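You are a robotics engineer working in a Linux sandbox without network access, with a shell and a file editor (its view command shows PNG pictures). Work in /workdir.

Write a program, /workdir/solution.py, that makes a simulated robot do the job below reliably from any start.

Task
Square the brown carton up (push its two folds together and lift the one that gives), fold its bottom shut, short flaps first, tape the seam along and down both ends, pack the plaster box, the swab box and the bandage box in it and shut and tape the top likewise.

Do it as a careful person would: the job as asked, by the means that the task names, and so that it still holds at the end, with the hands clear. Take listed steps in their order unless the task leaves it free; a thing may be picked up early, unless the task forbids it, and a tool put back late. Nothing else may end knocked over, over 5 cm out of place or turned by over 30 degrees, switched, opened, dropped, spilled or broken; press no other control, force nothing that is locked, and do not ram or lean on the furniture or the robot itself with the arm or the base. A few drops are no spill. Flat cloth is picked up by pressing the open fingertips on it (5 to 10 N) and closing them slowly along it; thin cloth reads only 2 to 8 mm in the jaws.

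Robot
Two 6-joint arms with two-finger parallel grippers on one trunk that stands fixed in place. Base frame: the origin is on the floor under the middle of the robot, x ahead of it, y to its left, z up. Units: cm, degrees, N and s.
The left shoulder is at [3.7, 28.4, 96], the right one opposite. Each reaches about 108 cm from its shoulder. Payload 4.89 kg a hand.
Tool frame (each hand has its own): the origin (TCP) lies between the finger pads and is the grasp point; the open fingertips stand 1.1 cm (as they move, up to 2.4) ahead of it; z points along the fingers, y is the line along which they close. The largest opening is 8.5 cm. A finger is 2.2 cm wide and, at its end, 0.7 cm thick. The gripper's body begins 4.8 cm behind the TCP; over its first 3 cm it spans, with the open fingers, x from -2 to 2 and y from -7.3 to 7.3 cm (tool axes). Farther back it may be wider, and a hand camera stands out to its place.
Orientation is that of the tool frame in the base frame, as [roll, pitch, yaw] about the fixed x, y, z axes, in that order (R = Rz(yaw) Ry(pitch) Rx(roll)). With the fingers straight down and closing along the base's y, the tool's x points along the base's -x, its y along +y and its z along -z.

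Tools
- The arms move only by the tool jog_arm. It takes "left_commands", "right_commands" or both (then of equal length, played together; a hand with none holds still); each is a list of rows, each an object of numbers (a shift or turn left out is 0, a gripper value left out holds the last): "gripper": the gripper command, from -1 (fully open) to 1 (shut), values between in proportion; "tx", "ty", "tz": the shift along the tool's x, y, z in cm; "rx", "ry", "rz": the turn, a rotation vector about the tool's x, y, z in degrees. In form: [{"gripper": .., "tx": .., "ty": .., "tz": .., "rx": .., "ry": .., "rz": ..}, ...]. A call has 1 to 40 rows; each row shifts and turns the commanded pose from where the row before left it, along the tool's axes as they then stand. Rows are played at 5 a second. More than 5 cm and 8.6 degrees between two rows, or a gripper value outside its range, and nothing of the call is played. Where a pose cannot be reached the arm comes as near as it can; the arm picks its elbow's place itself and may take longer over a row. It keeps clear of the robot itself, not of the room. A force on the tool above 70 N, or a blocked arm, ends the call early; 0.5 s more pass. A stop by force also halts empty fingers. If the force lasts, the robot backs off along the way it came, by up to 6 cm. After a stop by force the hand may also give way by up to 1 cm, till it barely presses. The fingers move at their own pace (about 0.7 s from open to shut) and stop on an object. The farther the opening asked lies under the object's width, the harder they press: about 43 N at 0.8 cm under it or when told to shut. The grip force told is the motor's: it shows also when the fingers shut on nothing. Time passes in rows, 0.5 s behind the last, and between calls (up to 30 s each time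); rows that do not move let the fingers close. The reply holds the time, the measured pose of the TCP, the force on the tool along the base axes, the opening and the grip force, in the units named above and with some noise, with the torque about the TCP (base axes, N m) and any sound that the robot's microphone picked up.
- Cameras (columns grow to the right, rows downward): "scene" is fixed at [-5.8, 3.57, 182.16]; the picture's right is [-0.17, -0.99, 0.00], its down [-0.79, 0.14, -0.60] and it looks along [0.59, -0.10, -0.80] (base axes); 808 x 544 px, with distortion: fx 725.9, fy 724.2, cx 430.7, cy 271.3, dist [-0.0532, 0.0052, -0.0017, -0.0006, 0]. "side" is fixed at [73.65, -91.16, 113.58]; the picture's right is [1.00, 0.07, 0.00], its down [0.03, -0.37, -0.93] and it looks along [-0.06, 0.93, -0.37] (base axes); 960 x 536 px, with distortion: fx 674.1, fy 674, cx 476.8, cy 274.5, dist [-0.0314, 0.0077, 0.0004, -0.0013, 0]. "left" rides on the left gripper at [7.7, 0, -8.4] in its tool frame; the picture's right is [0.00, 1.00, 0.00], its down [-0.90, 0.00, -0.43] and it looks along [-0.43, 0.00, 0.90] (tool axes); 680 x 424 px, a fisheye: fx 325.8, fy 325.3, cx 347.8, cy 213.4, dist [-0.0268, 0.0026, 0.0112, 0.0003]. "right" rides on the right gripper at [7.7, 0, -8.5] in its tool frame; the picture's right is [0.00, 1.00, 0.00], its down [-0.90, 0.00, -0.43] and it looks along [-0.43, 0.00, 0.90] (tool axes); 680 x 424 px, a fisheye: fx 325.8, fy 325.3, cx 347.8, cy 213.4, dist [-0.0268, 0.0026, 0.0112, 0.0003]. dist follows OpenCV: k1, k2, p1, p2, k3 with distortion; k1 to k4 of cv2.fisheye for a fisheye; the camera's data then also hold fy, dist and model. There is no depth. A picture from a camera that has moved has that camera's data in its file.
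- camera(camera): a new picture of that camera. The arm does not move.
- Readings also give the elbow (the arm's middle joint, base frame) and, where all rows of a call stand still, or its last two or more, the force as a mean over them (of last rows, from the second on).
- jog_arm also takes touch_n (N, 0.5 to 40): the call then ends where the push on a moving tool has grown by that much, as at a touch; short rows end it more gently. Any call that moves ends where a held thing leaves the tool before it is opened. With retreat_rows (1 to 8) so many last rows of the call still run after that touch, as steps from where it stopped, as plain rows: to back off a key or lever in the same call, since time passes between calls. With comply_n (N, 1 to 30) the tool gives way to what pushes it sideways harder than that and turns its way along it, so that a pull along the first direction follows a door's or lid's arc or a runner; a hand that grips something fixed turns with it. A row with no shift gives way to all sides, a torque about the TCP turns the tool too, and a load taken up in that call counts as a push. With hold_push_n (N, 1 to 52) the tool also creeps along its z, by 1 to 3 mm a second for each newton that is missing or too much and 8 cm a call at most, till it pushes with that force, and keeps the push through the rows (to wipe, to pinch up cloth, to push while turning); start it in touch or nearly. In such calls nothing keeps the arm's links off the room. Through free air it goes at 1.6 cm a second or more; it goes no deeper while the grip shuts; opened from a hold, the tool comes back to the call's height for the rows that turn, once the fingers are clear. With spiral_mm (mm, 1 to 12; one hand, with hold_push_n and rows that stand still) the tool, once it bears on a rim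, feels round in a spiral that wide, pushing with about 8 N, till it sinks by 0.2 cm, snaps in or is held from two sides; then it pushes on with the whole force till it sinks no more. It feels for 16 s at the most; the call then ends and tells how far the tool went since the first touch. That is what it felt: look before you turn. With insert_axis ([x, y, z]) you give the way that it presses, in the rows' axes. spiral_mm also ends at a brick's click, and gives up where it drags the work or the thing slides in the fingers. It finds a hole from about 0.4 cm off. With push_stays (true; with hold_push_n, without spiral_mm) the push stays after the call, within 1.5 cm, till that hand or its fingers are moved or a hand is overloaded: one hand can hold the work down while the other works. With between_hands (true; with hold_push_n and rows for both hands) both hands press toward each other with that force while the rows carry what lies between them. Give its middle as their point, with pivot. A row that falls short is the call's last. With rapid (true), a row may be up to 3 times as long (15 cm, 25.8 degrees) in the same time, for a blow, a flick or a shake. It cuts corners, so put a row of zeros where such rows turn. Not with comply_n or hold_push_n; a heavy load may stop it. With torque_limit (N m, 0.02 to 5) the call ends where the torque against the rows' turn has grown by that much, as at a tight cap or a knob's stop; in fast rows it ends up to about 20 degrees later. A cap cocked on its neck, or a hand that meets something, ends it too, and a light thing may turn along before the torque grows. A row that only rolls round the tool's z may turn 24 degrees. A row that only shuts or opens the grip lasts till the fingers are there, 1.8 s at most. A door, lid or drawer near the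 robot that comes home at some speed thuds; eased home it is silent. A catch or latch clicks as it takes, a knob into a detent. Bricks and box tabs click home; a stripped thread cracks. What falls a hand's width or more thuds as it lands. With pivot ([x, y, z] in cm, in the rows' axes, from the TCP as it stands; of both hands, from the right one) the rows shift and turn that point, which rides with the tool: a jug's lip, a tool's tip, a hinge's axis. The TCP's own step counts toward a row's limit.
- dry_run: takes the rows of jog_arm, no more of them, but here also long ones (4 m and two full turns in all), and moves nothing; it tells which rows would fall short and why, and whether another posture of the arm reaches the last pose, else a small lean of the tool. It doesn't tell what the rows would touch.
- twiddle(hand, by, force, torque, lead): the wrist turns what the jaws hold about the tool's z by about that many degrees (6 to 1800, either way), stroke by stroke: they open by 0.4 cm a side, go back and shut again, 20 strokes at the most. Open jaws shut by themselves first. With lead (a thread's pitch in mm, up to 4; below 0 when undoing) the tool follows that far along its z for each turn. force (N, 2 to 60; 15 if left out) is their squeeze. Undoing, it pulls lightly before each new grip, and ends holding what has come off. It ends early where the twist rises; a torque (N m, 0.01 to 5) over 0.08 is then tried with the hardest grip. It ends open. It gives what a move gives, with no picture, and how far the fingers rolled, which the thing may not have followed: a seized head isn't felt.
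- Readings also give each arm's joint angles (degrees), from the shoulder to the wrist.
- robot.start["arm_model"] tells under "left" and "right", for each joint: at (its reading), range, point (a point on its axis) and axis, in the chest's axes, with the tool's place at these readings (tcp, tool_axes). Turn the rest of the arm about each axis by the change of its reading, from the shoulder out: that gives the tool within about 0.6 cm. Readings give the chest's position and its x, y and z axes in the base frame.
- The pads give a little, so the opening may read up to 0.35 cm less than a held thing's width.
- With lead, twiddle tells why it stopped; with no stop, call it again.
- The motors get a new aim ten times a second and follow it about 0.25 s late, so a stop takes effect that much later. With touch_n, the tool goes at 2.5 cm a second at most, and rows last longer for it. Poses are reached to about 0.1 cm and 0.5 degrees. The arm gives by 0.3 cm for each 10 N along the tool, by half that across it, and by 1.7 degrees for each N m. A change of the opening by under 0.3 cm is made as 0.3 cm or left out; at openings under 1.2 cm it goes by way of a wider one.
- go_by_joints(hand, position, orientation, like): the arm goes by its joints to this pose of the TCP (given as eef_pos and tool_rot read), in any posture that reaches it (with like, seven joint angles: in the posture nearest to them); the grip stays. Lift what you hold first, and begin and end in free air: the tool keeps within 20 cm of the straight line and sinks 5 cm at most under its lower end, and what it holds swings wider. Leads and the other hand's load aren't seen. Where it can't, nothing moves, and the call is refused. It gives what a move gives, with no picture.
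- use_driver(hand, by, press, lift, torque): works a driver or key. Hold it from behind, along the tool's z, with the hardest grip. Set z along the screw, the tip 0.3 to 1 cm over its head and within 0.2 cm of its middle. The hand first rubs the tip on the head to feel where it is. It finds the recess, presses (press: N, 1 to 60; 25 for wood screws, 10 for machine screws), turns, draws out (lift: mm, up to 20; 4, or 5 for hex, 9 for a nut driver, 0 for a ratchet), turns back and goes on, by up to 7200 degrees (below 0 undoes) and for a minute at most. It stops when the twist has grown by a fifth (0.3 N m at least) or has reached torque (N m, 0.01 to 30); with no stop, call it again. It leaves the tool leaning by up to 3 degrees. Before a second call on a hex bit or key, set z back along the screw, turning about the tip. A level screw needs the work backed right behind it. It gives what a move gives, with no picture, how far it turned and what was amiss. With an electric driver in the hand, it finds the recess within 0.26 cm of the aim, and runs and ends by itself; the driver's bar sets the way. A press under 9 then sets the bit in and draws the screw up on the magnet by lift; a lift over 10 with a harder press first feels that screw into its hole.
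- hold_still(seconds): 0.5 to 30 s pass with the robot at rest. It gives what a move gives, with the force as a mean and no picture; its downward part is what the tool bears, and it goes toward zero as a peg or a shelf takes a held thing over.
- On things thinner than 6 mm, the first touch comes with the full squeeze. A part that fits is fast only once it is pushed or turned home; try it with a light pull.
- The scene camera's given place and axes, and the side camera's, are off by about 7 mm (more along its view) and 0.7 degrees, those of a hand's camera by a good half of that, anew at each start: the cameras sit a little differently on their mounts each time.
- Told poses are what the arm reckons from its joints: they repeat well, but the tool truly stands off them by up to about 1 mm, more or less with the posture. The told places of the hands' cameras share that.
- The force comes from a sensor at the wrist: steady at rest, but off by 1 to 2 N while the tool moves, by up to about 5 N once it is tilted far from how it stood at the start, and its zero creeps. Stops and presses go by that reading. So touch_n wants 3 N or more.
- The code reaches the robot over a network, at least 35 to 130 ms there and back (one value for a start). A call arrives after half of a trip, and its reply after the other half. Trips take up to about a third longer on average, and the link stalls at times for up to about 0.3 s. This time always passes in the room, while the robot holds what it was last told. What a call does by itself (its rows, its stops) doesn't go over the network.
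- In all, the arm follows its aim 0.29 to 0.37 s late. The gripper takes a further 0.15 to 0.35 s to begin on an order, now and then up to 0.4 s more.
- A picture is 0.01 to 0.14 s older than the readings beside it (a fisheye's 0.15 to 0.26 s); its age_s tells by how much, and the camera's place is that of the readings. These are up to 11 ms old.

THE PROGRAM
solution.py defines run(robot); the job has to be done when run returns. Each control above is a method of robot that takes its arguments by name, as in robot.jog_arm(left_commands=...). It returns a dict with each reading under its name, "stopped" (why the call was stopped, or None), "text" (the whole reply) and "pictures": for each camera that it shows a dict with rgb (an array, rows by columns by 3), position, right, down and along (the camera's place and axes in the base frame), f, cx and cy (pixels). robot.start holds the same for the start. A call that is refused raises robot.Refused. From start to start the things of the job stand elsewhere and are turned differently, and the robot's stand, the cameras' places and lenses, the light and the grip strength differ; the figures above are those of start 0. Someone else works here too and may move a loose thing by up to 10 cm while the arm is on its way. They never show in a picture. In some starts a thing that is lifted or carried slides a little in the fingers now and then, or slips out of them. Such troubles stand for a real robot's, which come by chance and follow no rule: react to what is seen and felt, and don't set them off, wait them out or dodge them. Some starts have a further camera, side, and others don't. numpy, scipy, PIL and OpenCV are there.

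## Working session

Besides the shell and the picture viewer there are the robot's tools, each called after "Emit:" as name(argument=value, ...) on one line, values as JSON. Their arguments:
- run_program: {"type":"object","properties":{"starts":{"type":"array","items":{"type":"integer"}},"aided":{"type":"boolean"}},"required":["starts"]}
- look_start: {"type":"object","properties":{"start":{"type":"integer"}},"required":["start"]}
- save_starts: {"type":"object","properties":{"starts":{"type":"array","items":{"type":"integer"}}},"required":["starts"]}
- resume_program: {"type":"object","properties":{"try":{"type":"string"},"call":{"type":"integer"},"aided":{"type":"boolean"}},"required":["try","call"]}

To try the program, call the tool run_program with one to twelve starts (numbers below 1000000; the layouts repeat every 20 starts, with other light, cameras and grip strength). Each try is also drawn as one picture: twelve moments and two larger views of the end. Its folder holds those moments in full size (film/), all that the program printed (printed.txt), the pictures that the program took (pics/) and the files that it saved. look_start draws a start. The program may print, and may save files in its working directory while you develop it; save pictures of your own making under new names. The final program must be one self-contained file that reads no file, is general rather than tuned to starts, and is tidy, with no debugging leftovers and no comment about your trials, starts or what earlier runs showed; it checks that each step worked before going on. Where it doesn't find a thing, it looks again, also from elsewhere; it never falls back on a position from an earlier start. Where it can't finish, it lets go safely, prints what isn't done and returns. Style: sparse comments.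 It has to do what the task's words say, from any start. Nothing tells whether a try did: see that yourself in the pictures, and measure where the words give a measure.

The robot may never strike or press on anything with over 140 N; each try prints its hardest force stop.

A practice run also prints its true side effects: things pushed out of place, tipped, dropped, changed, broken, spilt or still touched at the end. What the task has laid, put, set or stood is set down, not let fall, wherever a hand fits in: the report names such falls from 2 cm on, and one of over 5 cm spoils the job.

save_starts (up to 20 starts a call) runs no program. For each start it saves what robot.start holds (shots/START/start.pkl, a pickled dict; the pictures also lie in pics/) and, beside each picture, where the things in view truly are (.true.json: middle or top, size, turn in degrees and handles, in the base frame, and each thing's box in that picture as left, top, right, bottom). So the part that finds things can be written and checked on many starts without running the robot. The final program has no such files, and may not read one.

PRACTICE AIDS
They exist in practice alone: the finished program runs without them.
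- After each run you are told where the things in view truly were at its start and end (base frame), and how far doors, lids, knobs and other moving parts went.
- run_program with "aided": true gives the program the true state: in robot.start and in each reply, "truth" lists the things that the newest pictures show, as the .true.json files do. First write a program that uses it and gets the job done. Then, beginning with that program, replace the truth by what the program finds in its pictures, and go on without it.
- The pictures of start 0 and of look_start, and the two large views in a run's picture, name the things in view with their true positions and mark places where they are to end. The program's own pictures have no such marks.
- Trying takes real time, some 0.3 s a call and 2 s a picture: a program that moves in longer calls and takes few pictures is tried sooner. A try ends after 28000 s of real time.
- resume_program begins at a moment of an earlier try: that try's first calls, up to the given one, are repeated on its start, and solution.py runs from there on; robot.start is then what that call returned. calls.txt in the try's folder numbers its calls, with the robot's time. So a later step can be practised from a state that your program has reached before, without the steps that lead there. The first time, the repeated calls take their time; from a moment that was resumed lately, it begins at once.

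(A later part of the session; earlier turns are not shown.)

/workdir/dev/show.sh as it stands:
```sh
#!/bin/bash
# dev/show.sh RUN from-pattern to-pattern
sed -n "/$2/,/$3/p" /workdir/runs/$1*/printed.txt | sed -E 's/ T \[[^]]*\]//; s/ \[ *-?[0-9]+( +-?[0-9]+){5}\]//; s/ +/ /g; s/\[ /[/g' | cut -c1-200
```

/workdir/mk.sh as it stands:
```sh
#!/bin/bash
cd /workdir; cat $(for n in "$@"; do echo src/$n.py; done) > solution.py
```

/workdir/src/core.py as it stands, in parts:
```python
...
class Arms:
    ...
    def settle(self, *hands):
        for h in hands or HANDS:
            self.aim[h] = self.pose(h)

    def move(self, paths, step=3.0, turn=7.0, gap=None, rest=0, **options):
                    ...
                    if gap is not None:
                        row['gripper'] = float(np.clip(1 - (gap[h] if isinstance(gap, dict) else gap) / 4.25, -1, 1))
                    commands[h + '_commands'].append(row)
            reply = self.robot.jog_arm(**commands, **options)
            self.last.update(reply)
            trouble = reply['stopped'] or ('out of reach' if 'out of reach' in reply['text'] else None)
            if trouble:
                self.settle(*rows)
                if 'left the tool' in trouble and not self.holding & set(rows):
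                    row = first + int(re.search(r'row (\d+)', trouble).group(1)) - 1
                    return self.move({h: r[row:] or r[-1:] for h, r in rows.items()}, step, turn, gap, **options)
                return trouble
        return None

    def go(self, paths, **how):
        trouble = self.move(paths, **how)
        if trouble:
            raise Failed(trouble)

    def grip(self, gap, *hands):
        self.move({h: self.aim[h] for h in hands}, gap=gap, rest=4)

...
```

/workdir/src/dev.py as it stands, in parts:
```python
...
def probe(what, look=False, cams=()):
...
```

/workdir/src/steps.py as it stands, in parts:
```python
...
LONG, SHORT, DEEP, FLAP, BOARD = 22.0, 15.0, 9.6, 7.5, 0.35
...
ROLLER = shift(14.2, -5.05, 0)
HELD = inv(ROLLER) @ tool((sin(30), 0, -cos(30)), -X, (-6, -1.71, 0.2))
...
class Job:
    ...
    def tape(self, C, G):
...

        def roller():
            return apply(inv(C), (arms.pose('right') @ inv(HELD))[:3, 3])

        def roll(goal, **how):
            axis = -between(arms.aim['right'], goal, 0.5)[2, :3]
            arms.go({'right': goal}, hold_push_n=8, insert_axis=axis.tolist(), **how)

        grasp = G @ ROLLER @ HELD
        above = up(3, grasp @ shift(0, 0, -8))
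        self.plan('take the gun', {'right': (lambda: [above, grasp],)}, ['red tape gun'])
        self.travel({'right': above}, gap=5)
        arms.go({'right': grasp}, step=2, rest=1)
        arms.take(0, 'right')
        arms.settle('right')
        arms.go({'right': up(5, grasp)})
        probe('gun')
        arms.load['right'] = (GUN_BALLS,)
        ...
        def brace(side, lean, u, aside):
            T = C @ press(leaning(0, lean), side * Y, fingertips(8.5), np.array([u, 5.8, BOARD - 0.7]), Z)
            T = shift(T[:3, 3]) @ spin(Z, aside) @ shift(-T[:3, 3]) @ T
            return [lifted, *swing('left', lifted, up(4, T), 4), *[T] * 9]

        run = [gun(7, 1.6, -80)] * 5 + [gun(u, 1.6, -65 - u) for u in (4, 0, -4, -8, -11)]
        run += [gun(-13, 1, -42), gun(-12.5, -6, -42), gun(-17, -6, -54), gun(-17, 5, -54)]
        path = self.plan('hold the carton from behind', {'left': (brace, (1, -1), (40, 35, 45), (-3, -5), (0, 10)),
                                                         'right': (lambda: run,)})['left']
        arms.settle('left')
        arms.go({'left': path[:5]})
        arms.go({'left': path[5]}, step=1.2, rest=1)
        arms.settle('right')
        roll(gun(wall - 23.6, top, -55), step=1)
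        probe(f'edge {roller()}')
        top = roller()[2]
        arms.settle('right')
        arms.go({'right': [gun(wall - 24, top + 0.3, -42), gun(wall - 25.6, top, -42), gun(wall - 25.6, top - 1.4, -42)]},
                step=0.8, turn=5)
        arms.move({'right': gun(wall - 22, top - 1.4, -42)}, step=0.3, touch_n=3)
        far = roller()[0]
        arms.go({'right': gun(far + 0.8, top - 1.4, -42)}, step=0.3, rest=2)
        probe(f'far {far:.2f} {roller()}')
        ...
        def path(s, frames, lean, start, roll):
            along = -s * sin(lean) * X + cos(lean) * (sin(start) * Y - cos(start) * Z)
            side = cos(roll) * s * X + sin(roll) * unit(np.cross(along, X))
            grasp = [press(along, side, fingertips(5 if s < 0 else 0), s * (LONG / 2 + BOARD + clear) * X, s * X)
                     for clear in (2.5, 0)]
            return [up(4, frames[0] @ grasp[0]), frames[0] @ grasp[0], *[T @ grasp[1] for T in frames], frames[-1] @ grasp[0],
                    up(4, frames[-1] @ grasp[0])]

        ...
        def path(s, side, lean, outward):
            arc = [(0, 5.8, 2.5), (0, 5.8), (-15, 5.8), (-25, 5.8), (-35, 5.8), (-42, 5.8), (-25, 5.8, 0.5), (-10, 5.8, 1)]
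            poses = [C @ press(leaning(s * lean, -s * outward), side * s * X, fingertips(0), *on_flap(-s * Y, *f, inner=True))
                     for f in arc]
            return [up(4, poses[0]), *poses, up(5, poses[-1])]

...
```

Emit:
resume_program(try="033_start13", call=54, aided=true)

```text
start 13: the program crashed; ended at 129 s after 10 calls; force stops 0; side effects: carton back bottom is still touched; carton front bottom is still touched; carton gun is still touched; picture: runs/034_start13/film.png
truly, at the start (base frame, cm): brown carton middle [65.0, -7.1, 72.2], turned -45.0 degrees; plaster box middle [42.1, 6.0, 73.6], turned -45.0 degrees; brown carton inside top [62.0, -10.1, 79.8], turned -45.0 degrees; swab box middle [48.8, 12.7, 73.9], turned -45.0 degrees; bandage box middle [58.8, 17.6, 73.8], turned 11.0 degrees; brown carton back bottom flap middle [69.5, -23.8, 73.1], turned to 0.0 degrees (shut 90.0, open 0.0); brown carton right bottom flap middle [72.3, -26.0, 72.4], turned to -0.0 degrees (shut 90.0, open 0.0); brown carton back wall middle [75.6, -17.7, 73.1], turned to 178.0 degrees (shut 90.0, open 0.0); brown carton right wall middle [78.1, -20.2, 72.4], turned to 2.0 degrees (shut 90.0, open 0.0); brown carton front bottom flap middle [58.9, -13.2, 72.2], turned to 0.0 degrees (shut 90.0, open 0.0); brown carton right top flap middle [83.9, -14.3, 72.4], turned to -0.0 degrees (shut 90.0, open 0.0); brown carton back top flap middle [81.7, -11.6, 73.1], turned to 0.0 degrees (shut 90.0, open 0.0); brown carton left bottom flap middle [56.7, -10.4, 72.8], turned to 0.0 degrees (shut 90.0, open 0.0); red tape gun middle [96.5, -32.9, 74.9], turned 45.0 degrees; brown carton left wall middle [62.5, -4.6, 72.8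], turned to 2.0 degrees (shut 90.0, open 0.0); brown carton front top flap middle [71.1, -1.0, 72.2], turned to 0.0 degrees (shut 90.0, open 0.0)
truly, at the end (base frame, cm): brown carton middle [58.4, -15.1, 84.4], turned -45.0 degrees; plaster box middle [42.1, 6.0, 73.6], turned -45.0 degrees; brown carton inside top [63.8, -9.7, 88.6], turned -45.0 degrees; swab box middle [48.8, 12.7, 73.9], turned -45.0 degrees; bandage box middle [58.8, 17.6, 73.8], turned 11.0 degrees; brown carton left bottom flap middle [58.7, -4.6, 88.9], turned to 89.3 degrees (shut 90.0, open 0.0); brown carton front bottom flap middle [61.1, -12.5, 89.9], turned to 80.3 degrees (shut 90.0, open 0.0); brown carton back bottom flap middle [66.8, -7.2, 89.7], turned to 83.0 degrees (shut 90.0, open 0.0); red tape gun middle [73.7, -19.8, 105.9], turned -46.0 degrees; brown carton left wall middle [56.1, -1.9, 84.4], turned to 88.7 degrees (shut 90.0, open 0.0); brown carton back wall middle [69.5, -4.5, 84.4], turned to 91.3 degrees (shut 90.0, open 0.0); brown carton right bottom flap middle [69.2, -15.0, 88.9], turned to 89.4 degrees (shut 90.0, open 0.0); brown carton left top flap middle [56.1, -1.9, 76.2], turned to -0.0 degrees (shut 90.0, open 0.0); brown carton right wall middle [71.8, -17.8, 84.4], turned to 88.7 degrees (shut 90.0, open 0.0); brown carton front top flap middle [58.4, -15.1, 75.8], turned to 1.3 degrees (shut 90.0, open 0.0); brown carton back top flap middle [69.5, -4.6, 75.8], turned to 1.0 degrees (shut 90.0, open 0.0)
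truly, parts that move: brown carton back bottom flap turns from 90 (shut) to 0 (open) degrees: 0 at the start, -1.9 to 88.5 on the way, 83 at the end; brown carton right bottom flap turns from 90 (shut) to 0 (open) degrees: -0 at the start, -0 to 92.2 on the way, 89.4 at the end; brown carton back wall turns from 90 (shut) to 0 (open) degrees: 178 at the start, 90.7 to 178 on the way, 91.3 at the end; brown carton right wall turns from 90 (shut) to 0 (open) degrees: 2 at the start, 2 to 89.3 on the way, 88.7 at the end; brown carton front bottom flap turns from 90 (shut) to 0 (open) degrees: 0 at the start, -1.5 to 90.5 on the way, 80.3 at the end; brown carton right top flap turns from 90 (shut) to 0 (open) degrees: -0 at the start, -0 to -0 on the way, -0 at the end; brown carton back top flap turns from 90 (shut) to 0 (open) degrees: 0 at the start, -0.8 to 1.1 on the way, 1 at the end; brown carton left bottom flap turns from 90 (shut) to 0 (open) degrees: 0 at the start, 0 to 98.8 on the way, 89.3 at the end
carton off by [ 1.24 -0.65  0.1 ] -0.2
plan take the gun 1.0 {'right': (), 'left': None}
[gun] t=114.5  []
    l [-3.56 -2.54 18.87] e [-0.    0.01  0.72] F [ 0.4  0.4 16.9] T [-0.22  0.02 -0.05] g 8.68 [ 26  33 110 186  76 -14]
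    r [42.19 -1.94  8.04] e [-0.04  0.03 -0.06] F [ 0.8  0.5 -2.5] T [-0.48  0.04  0.02] g 2.21 [-13  56  66 140  65 -54]
[wall 12.42 [12.25 -0.04 -4.58]] t=124.8  []
    l [-3.61 -2.55 19.27] e [-0.05  0.01  1.12] F [-3.5  1.8  9.7] T [-0.11  0.11 -0.03] g 8.65 [ 26  32 110 186  76 -14]
    r [12.73 -2.94 32.98] e [ 0.19 -0.05  0.01] F [ 8.1  0.7 -1.6] T [-0.26 -0.81  0.15] g 2.21 [ -3  20 114 187  55 143]
[over [11.04 -0.08  2.18]] t=127.6  ['heard: rip']
    l [-3.59 -2.6  19.27] e [-0.04 -0.05  1.12] F [-3.1  0.7  9.2] T [-0.21  0.04  0.01] g 8.65 [ 26  32 110 186  76 -14]
    r [12.17 -2.92 39.75] e [ 0.03 -0.03  0.08] F [ 3.6  0.9 -0.9] T [-0.27  0.13  0.23] g 2.21 [ -3  13 110 176  54 145]
Traceback (most recent call last):
  File "solution.py", line 752, in run
    job.tape(up(DEEP / 2, where(up(TALL, P))), G)
    ~~~~~~~~^^^^^^^^^^^^^^^^^^^^^^^^^^^^^^^^^^^^^
  File "solution.py", line 521, in tape
    roll(arms.aim['right'], rest=7)
    ~~~~^^^^^^^^^^^^^^^^^^^^^^^^^^^
  File "solution.py", line 501, in roll
    arms.go({'right': goal}, hold_push_n=8, insert_axis=axis.tolist(), **how)
    ~~~~~~~^^^^^^^^^^^^^^^^^^^^^^^^^^^^^^^^^^^^^^^^^^^^^^^^^^^^^^^^^^^^^^^^^^
  File "solution.py", line 275, in go
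    raise Failed(trouble)
<run_path>.Failed: stopped in row 5 (left hand): the held thing left the tool; the commanded pose is now the measured one
```

```bash
cd /workdir
python3 - <<'E'
s=open('src/core.py').read()
s=s.replace("""                if 'left the tool' in trouble and not self.holding & set(rows):""","""                if 'left the tool' in trouble and not any(h + ' hand' in trouble for h in self.holding):""")
s=s.replace("""    def grip(self, gap, *hands):""","""    def bear(self, hand, force):
        \"\"\"Presses straight down, and keeps doing so while the other hand works.\"\"\"
        down = -self.aim[hand][2, :3]
        self.go({hand: self.aim[hand]}, rest=5, hold_push_n=force, insert_axis=down.tolist(), push_stays=True)
        self.settle(hand)

    def grip(self, gap, *hands):""")
open('src/core.py','w').write(s)
s=open('src/steps.py').read()
s=s.replace("""        grasp = G @ ROLLER @ HELD
""","""        arms.bear('left', 20)
        probe('bearing', True)
        grasp = G @ ROLLER @ HELD
""")
s=s.replace("""        arms.go({'left': path[5]}, step=1.2, rest=1)
""","""        arms.go({'left': path[5]}, step=1.2, rest=1)
        arms.bear('left', 18)
        probe('braced')
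""")
s=s.replace("np.array([u, 5.8, BOARD - 0.7])","np.array([u, 5.8, BOARD - 0.4])")
open('src/steps.py','w').write(s)
E
./mk.sh core steps dev lay t2
```

```text
(no output)
```

Emit:
resume_program(try="033_start13", call=54, aided=true)

```text
start 13: the program crashed; ended at 249 s after 62 calls; force stops 0; side effects: none; picture: runs/035_start13/film.png
truly, at the start (base frame, cm): brown carton middle [65.0, -7.1, 72.2], turned -45.0 degrees; plaster box middle [42.1, 6.0, 73.6], turned -45.0 degrees; brown carton inside top [62.0, -10.1, 79.8], turned -45.0 degrees; swab box middle [48.8, 12.7, 73.9], turned -45.0 degrees; bandage box middle [58.8, 17.6, 73.8], turned 11.0 degrees; brown carton back bottom flap middle [69.5, -23.8, 73.1], turned to 0.0 degrees (shut 90.0, open 0.0); brown carton right bottom flap middle [72.3, -26.0, 72.4], turned to -0.0 degrees (shut 90.0, open 0.0); brown carton back wall middle [75.6, -17.7, 73.1], turned to 178.0 degrees (shut 90.0, open 0.0); brown carton right wall middle [78.1, -20.2, 72.4], turned to 2.0 degrees (shut 90.0, open 0.0); brown carton front bottom flap middle [58.9, -13.2, 72.2], turned to 0.0 degrees (shut 90.0, open 0.0); brown carton right top flap middle [83.9, -14.3, 72.4], turned to -0.0 degrees (shut 90.0, open 0.0); brown carton back top flap middle [81.7, -11.6, 73.1], turned to 0.0 degrees (shut 90.0, open 0.0); brown carton left bottom flap middle [56.7, -10.4, 72.8], turned to 0.0 degrees (shut 90.0, open 0.0); red tape gun middle [96.5, -32.9, 74.9], turned 45.0 degrees; brown carton left wall middle [62.5, -4.6, 72.8], turned to 2.0 degrees (shut 90.0, open 0.0); brown carton front top flap middle [71.1, -1.0, 72.2], turned to 0.0 degrees (shut 90.0, open 0.0)
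truly, at the end (base frame, cm): brown carton middle [69.3, -3.6, 77.0], turned -50.0 degrees; plaster box middle [52.0, 0.8, 73.6], turned 40.0 degrees; brown carton inside top [63.4, -8.5, 72.8], turned -50.0 degrees; swab box middle [48.8, 12.7, 73.9], turned -45.0 degrees; bandage box middle [58.8, 17.6, 73.8], turned 11.0 degrees; brown carton left top flap middle [56.4, -0.1, 85.2], turned to -0.0 degrees (shut 90.0, open 0.0); brown carton back top flap middle [56.9, -14.5, 85.5], turned to -17.0 degrees (shut 90.0, open 0.0); brown carton left wall middle [56.4, -0.1, 77.0], turned to 88.5 degrees (shut 90.0, open 0.0); brown carton front top flap middle [70.2, -2.9, 85.5], turned to -16.5 degrees (shut 90.0, open 0.0); brown carton back wall middle [57.8, -13.7, 77.0], turned to 91.5 degrees (shut 90.0, open 0.0); brown carton left bottom flap middle [58.9, -3.0, 72.5], turned to 89.7 degrees (shut 90.0, open 0.0); brown carton right top flap middle [70.7, -17.3, 85.2], turned to -0.0 degrees (shut 90.0, open 0.0); brown carton back bottom flap middle [60.7, -11.3, 72.2], turned to 90.0 degrees (shut 90.0, open 0.0); brown carton front bottom flap middle [66.4, -6.1, 72.2], turned to 90.0 degrees (shut 90.0, open 0.0); brown carton right wall middle [70.7, -17.3, 77.0], turned to 88.5 degrees (shut 90.0, open 0.0); brown carton right bottom flap middle [68.2, -14.4, 72.5], turned to 89.7 degrees (shut 90.0, open 0.0)
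truly, parts that move: brown carton back bottom flap turns from 90 (shut) to 0 (open) degrees: 0 at the start, 0 to 90.3 on the way, 90 at the end; brown carton right bottom flap turns from 90 (shut) to 0 (open) degrees: -0 at the start, -0 to 90 on the way, 89.7 at the end; brown carton back wall turns from 90 (shut) to 0 (open) degrees: 178 at the start, 91.4 to 178 on the way, 91.5 at the end; brown carton right wall turns from 90 (shut) to 0 (open) degrees: 2 at the start, 2 to 88.6 on the way, 88.5 at the end; brown carton front bottom flap turns from 90 (shut) to 0 (open) degrees: 0 at the start, 0 to 90.3 on the way, 90 at the end; brown carton right top flap turns from 90 (shut) to 0 (open) degrees: -0 at the start, -0 to -0 on the way, -0 at the end; brown carton back top flap turns from 90 (shut) to 0 (open) degrees: 0 at the start, -38.3 to 1.3 on the way, -17 at the end; brown carton left bottom flap turns from 90 (shut) to 0 (open) degrees: 0 at the start, 0 to 90 on the way, 89.7 at the end
 r [16.32 -2.74 10.28] e [-0.06 -0.05 -0.04] F [1.8 1.1 0.9] T [-0.16  0.07  0.07] g 0.0 [  -6   47   75  100   53 -124]
    STATE backB=90 backT=1 backW=92 frontB=90 frontT=-0 leftB=90 leftT=-0 leftW=88 rightB=90 rightT=-0 rightW=88
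     brown carton [0.07 5.44 5.  ] yaw -1.0 tilt 90
     red tape gun [40.31  4.1   2.9 ] yaw 90.0 tilt 0
carton off by [ 0.04 -0.23 -0.15] -1.3
plan open the flaps out 1.0 {'left': (1, 30, 0), 'right': (1, 30, 0)}
[splayed] t=231.6  []
    l [-0.79  4.58 23.16] e [-0.05  0.03  0.01] F [-0.9  0.1 -0.2] T [ 0.   -0.1   0.02] g 0.0 [ 22  30  92 151  78 -21]
    r [ 0.88 -9.04 23.21] e [ 0.07 -0.03  0.06] F [1.1 0.6 0.3] T [-0.09  0.09 -0.02] g 0.0 [   5   24   88   93   67 -133]
    STATE backB=90 backT=-17 backW=92 frontB=90 frontT=-16 leftB=90 leftT=-0 leftW=88 rightB=90 rightT=-0 rightW=88
     brown carton [0.57 5.52 5.  ] yaw -5.0 tilt 90
carton off by [ 0.11 -0.16 -0.15] -5.3
plan pack the plaster box 1.0 {'left': ((np.int64(1), 0, np.int64(1)), 180), 'right': None}
[gripped] t=243.2  []
    l [-26.47  -6.92   3.3 ] e [-0.02  0.01  0.08] F [-0.8 -0.2  3. ] T [ 0.01 -0.03  0.03] g 5.41 [ 29  27 124 151  90 -16]
    r [27.1  -9.91 29.86] e [ 0.1   0.09 -0.14] F [0.5 0.2 1.3] T [-0.08  0.03 -0.01] g 0.0 [-10  28  74 103  72 -54]
Traceback (most recent call last):
  File "solution.py", line 774, in run
    job.pack(name, flat(*t['centre'], t['yaw']), t['size'], up(DEEP / 2, where(up(DEEP / 2 + BOARD, P))), u, z)
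    ~~~~~~~~^^^^^^^^^^^^^^^^^^^^^^^^^^^^^^^^^^^^^^^^^^^^^^^^^^^^^^^^^^^^^^^^^^^^^^^^^^^^^^^^^^^^^^^^^^^^^^^^^^^
  File "solution.py", line 667, in pack
    self.travel({'left': poses[3]})
    ~~~~~~~~~~~^^^^^^^^^^^^^^^^^^^^
  File "solution.py", line 391, in travel
    self.arms.travel(goals, self.blocks(), **how)
    ~~~~~~~~~~~~~~~~^^^^^^^^^^^^^^^^^^^^^^^^^^^^^
  File "solution.py", line 339, in travel
    self.go({h: [p[k] for k in moved or [0]] for h, p in paths.items()}, step=step, turn=8.3, gap=gap, rest=1)
    ~~~~~~~^^^^^^^^^^^^^^^^^^^^^^^^^^^^^^^^^^^^^^^^^^^^^^^^^^^^^^^^^^^^^^^^^^^^^^^^^^^^^^^^^^^^^^^^^^^^^^^^^^^
  File "solution.py", line 275, in go
    raise Failed(trouble)
<run_path>.Failed: stopped in row 16 (left hand): the held thing left the tool; the commanded pose is now the measured one
```

```bash
cd /workdir; dev/show.sh 035 'carton off' 'open the flaps' | head -72; ls runs/035*/pics | grep png | tr '\n' ' '
```

```text
carton off by [1.24 -0.65 0.1 ] -0.2
[bearing] t=106.4 []
 l [-3.55 -2.53 18.85] e [0. 0. 0.] F [1.1 0.1 20.5] g 8.68
 r [5.49 -11.07 24.86] e [-0.01 0.01 -0.01] F [2. 1.4 1.4] g 0.0
 STATE backB=89 backW=91 frontB=90 frontT=1 leftB=90 leftT=-0 leftW=89 rightB=90 rightT=-0 rightW=89
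 brown carton [0.99 -10.32 12.4 ] yaw 0.0 tilt 90
 red tape gun [40.52 4.03 2.9 ] yaw 90.0 tilt 0
plan take the gun 1.0 {'right': (), 'left': None}
[gun] t=116.3 []
 l [-3.54 -2.51 18.81] e [0.01 0.02 -0.04] F [0.6 -0.1 20.2] g 8.68
 r [42.24 -1.96 8.07] e [0.01 0.01 -0.03] F [0.8 0.6 -3.3] g 2.21
[wall 12.49 [12.32 0. -4.67]] t=126.7 []
 l [-3.56 -2.51 18.8 ] e [-0.01 0.02 -0.05] F [-0.1 0.1 20.4] g 8.68
 r [12.77 -2.94 32.89] e [0.16 -0.05 -0.08] F [7.6 0.1 -2.6] g 2.21
[over [11.08 0.02 2.03]] t=129.4 ['heard: rip']
 l [-3.56 -2.5 18.8 ] e [-0.01 0.03 -0.05] F [-0.1 0.4 20.1] g 8.68
 r [12.26 -2.96 39.6 ] e [0.05 -0.07 -0.07] F [2.5 0.6 -2.9] g 2.21
[top [11.31 0.03 1.19]] t=131.7 ['heard: rip']
 l [-3.56 -2.5 18.78] e [-0.01 0.03 -0.07] F [-0. 0.4 19.9] g 8.68
 r [12.23 -2.98 38.76] e [0.02 -0.1 -0.91] F [3.7 1.2 1.3] g 2.21
[begun [6.97 -0. 1.41]] t=133.7 ['heard: rip']
 l [-3.57 -2.51 18.78] e [-0.02 0.02 -0.07] F [0.6 0.2 19. ] g 8.68
 r [8.03 -2.81 38.98] e [0.02 0.06 0.22] F [2.3 0.7 4.6] g 2.21
plan hold the carton from behind 0.31 {'left': (1, 45, -5, 10), 'right': ()}
[braced] t=142.2 []
 l [-3.74 3.19 18.88] e [0. 0. 0.] F [-4.4 -2.5 17.7] g 8.55
 r [7.97 -2.82 39.03] e [-0.04 0.05 0.27] F [1.8 0.8 -3.6] g 2.21
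[edge [-10.57 -0.1 1.33]] t=148.3 ['heard: rip, snap, rip, rip, rip']
 l [-3.73 3.2 18.88] e [0.01 0.01 0. ] F [-3.9 -2.2 17.2] g 8.55
 r [-18.55 -2.79 36.71] e [0.18 -0. -0.04] F [3. 0.6 4.4] g 2.21
[far -12.62 [-12.36 0.05 -0.35]] t=154.7 ['heard: rip']
 l [-3.68 3.2 18.86] e [0.06 0.01 -0.02] F [-1.9 -2.1 17.1] g 8.55
 r [-23.6 -2.82 32.99] e [-0.24 -0.05 -0.04] F [-4.4 1. -2.3] g 2.21
[down [-12.3 -0.03 -6.73]] t=157.7 ['heard: rip']
 l [-3.67 3.2 18.86] e [0.07 0.01 -0.02] F [-1.6 -2.2 16.8] g 8.55
 r [-23.56 -2.86 26.58] e [-0.2 -0.08 -0.05] F [-3.8 1.1 -0.9] g 2.21
[cut [-12.65 0.07 -6.48]] t=159.5 []
 l [-3.54 3.13 18.83] e [0.2 -0.06 -0.05] F [2.8 -3.1 18.1] g 8.61
 r [-20.56 -2.88 28.94] e [-0.48 -0.09 0.17] F [-10.5 2.2 3. ] g 2.24
[taped] t=175.8 []
 l [-3.74 3.1 24.14] e [-0.16 -0.11 -0.69] F [-1.6 -1.1 0.1] g 8.51
 r [42.29 -6.03 13. ] e [0.06 -0.06 -0.03] F [1.5 0.4 0.6] g 5.05
 STATE backB=90 backW=92 frontB=90 frontT=-0 leftB=90 leftT=-0 leftW=88 rightB=90 rightT=-0 rightW=88
 brown carton [1.41 -10.04 12.4 ] yaw 1.0 tilt 90
 red tape gun [40.31 4.1 2.9 ] yaw 90.0 tilt 0
carton off by [1.52 -0.37 0.1 ] 0.5
plan turn the carton over 1.0 {'left': (45, 55, 0), 'right': (38, 20, 25)}
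push 0 -0.03635749031262844
push 0.22303016645139173 3.3555956089765795
push 0.3706835973630233 7.527338807240936
[turned] t=194.3 []
 l [-13.53 -1.51 8.6 ] e [-0.27 0.08 0.05] F [-8.7 -0.1 1.5] g 5.08
 r [13.64 -2.61 9.13] e [0.14 0.09 0.11] F [9.1 2.5 1.3] g 0.0
[lying] t=196.1 []
 l [-16.16 -1.49 12.52] e [-0.03 0.09 -0.03] F [-1.1 0.6 1. ] g 5.05
 r [16.29 -2.57 13.06] e [-0.08 0.12 0.04] F [1.3 1.6 1.1] g 0.0
 STATE backB=90 backT=1 backW=92 frontB=90 frontT=-0 leftB=90 leftT=-0 leftW=88 rightB=90 rightT=-0 rightW=88
 brown carton [-0.21 -1.63 15.5 ] yaw 0.0 tilt 180
 red tape gun [40.31 4.1 2.9 ] yaw 90.0 tilt 0
carton off by [-0. 0.3 0. ] 0.0
plan turn the carton over 0.88 {'left': (35, 55, 0), 'right': (38, 20, 25)}
push 0 0.7071067811865474
push 0.2065087381958545 4.4547727214752495
push 0.32973601105196004 7.5306872196367305
[turned] t=213.6 []
 l [-13.25 -1.39 6.16] e [-0.12 -0.02 0. ] F [-6.9 1.4 1. ] g 5.05
 r [13.79 -2.73 6.39] e [0.24 -0.03 0.07] F [8. 1.1 2.4] g 0.0
[upright] t=215.3 []
 l [-15.93 -1.35 10.13] e [0.03 0.01 -0.03] F [-1.7 -0. 0.7] g 5.05
 r [16.32 -2.74 10.28] e [-0.06 -0.05 -0.04] F [1.8 1.1 0.9] g 0.0
 STATE backB=90 backT=1 backW=92 frontB=90 frontT=-0 leftB=90 leftT=-0 leftW=88 rightB=90 rightT=-0 rightW=88
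 brown carton [0.07 5.44 5. ] yaw -1.0 tilt 90
071_side.png 072_side.png 074_side.png 107_side.png 108_side.png 119_side.png 120_side.png 131_side.png 132_side.png 138_side.png 140_side.png 
```

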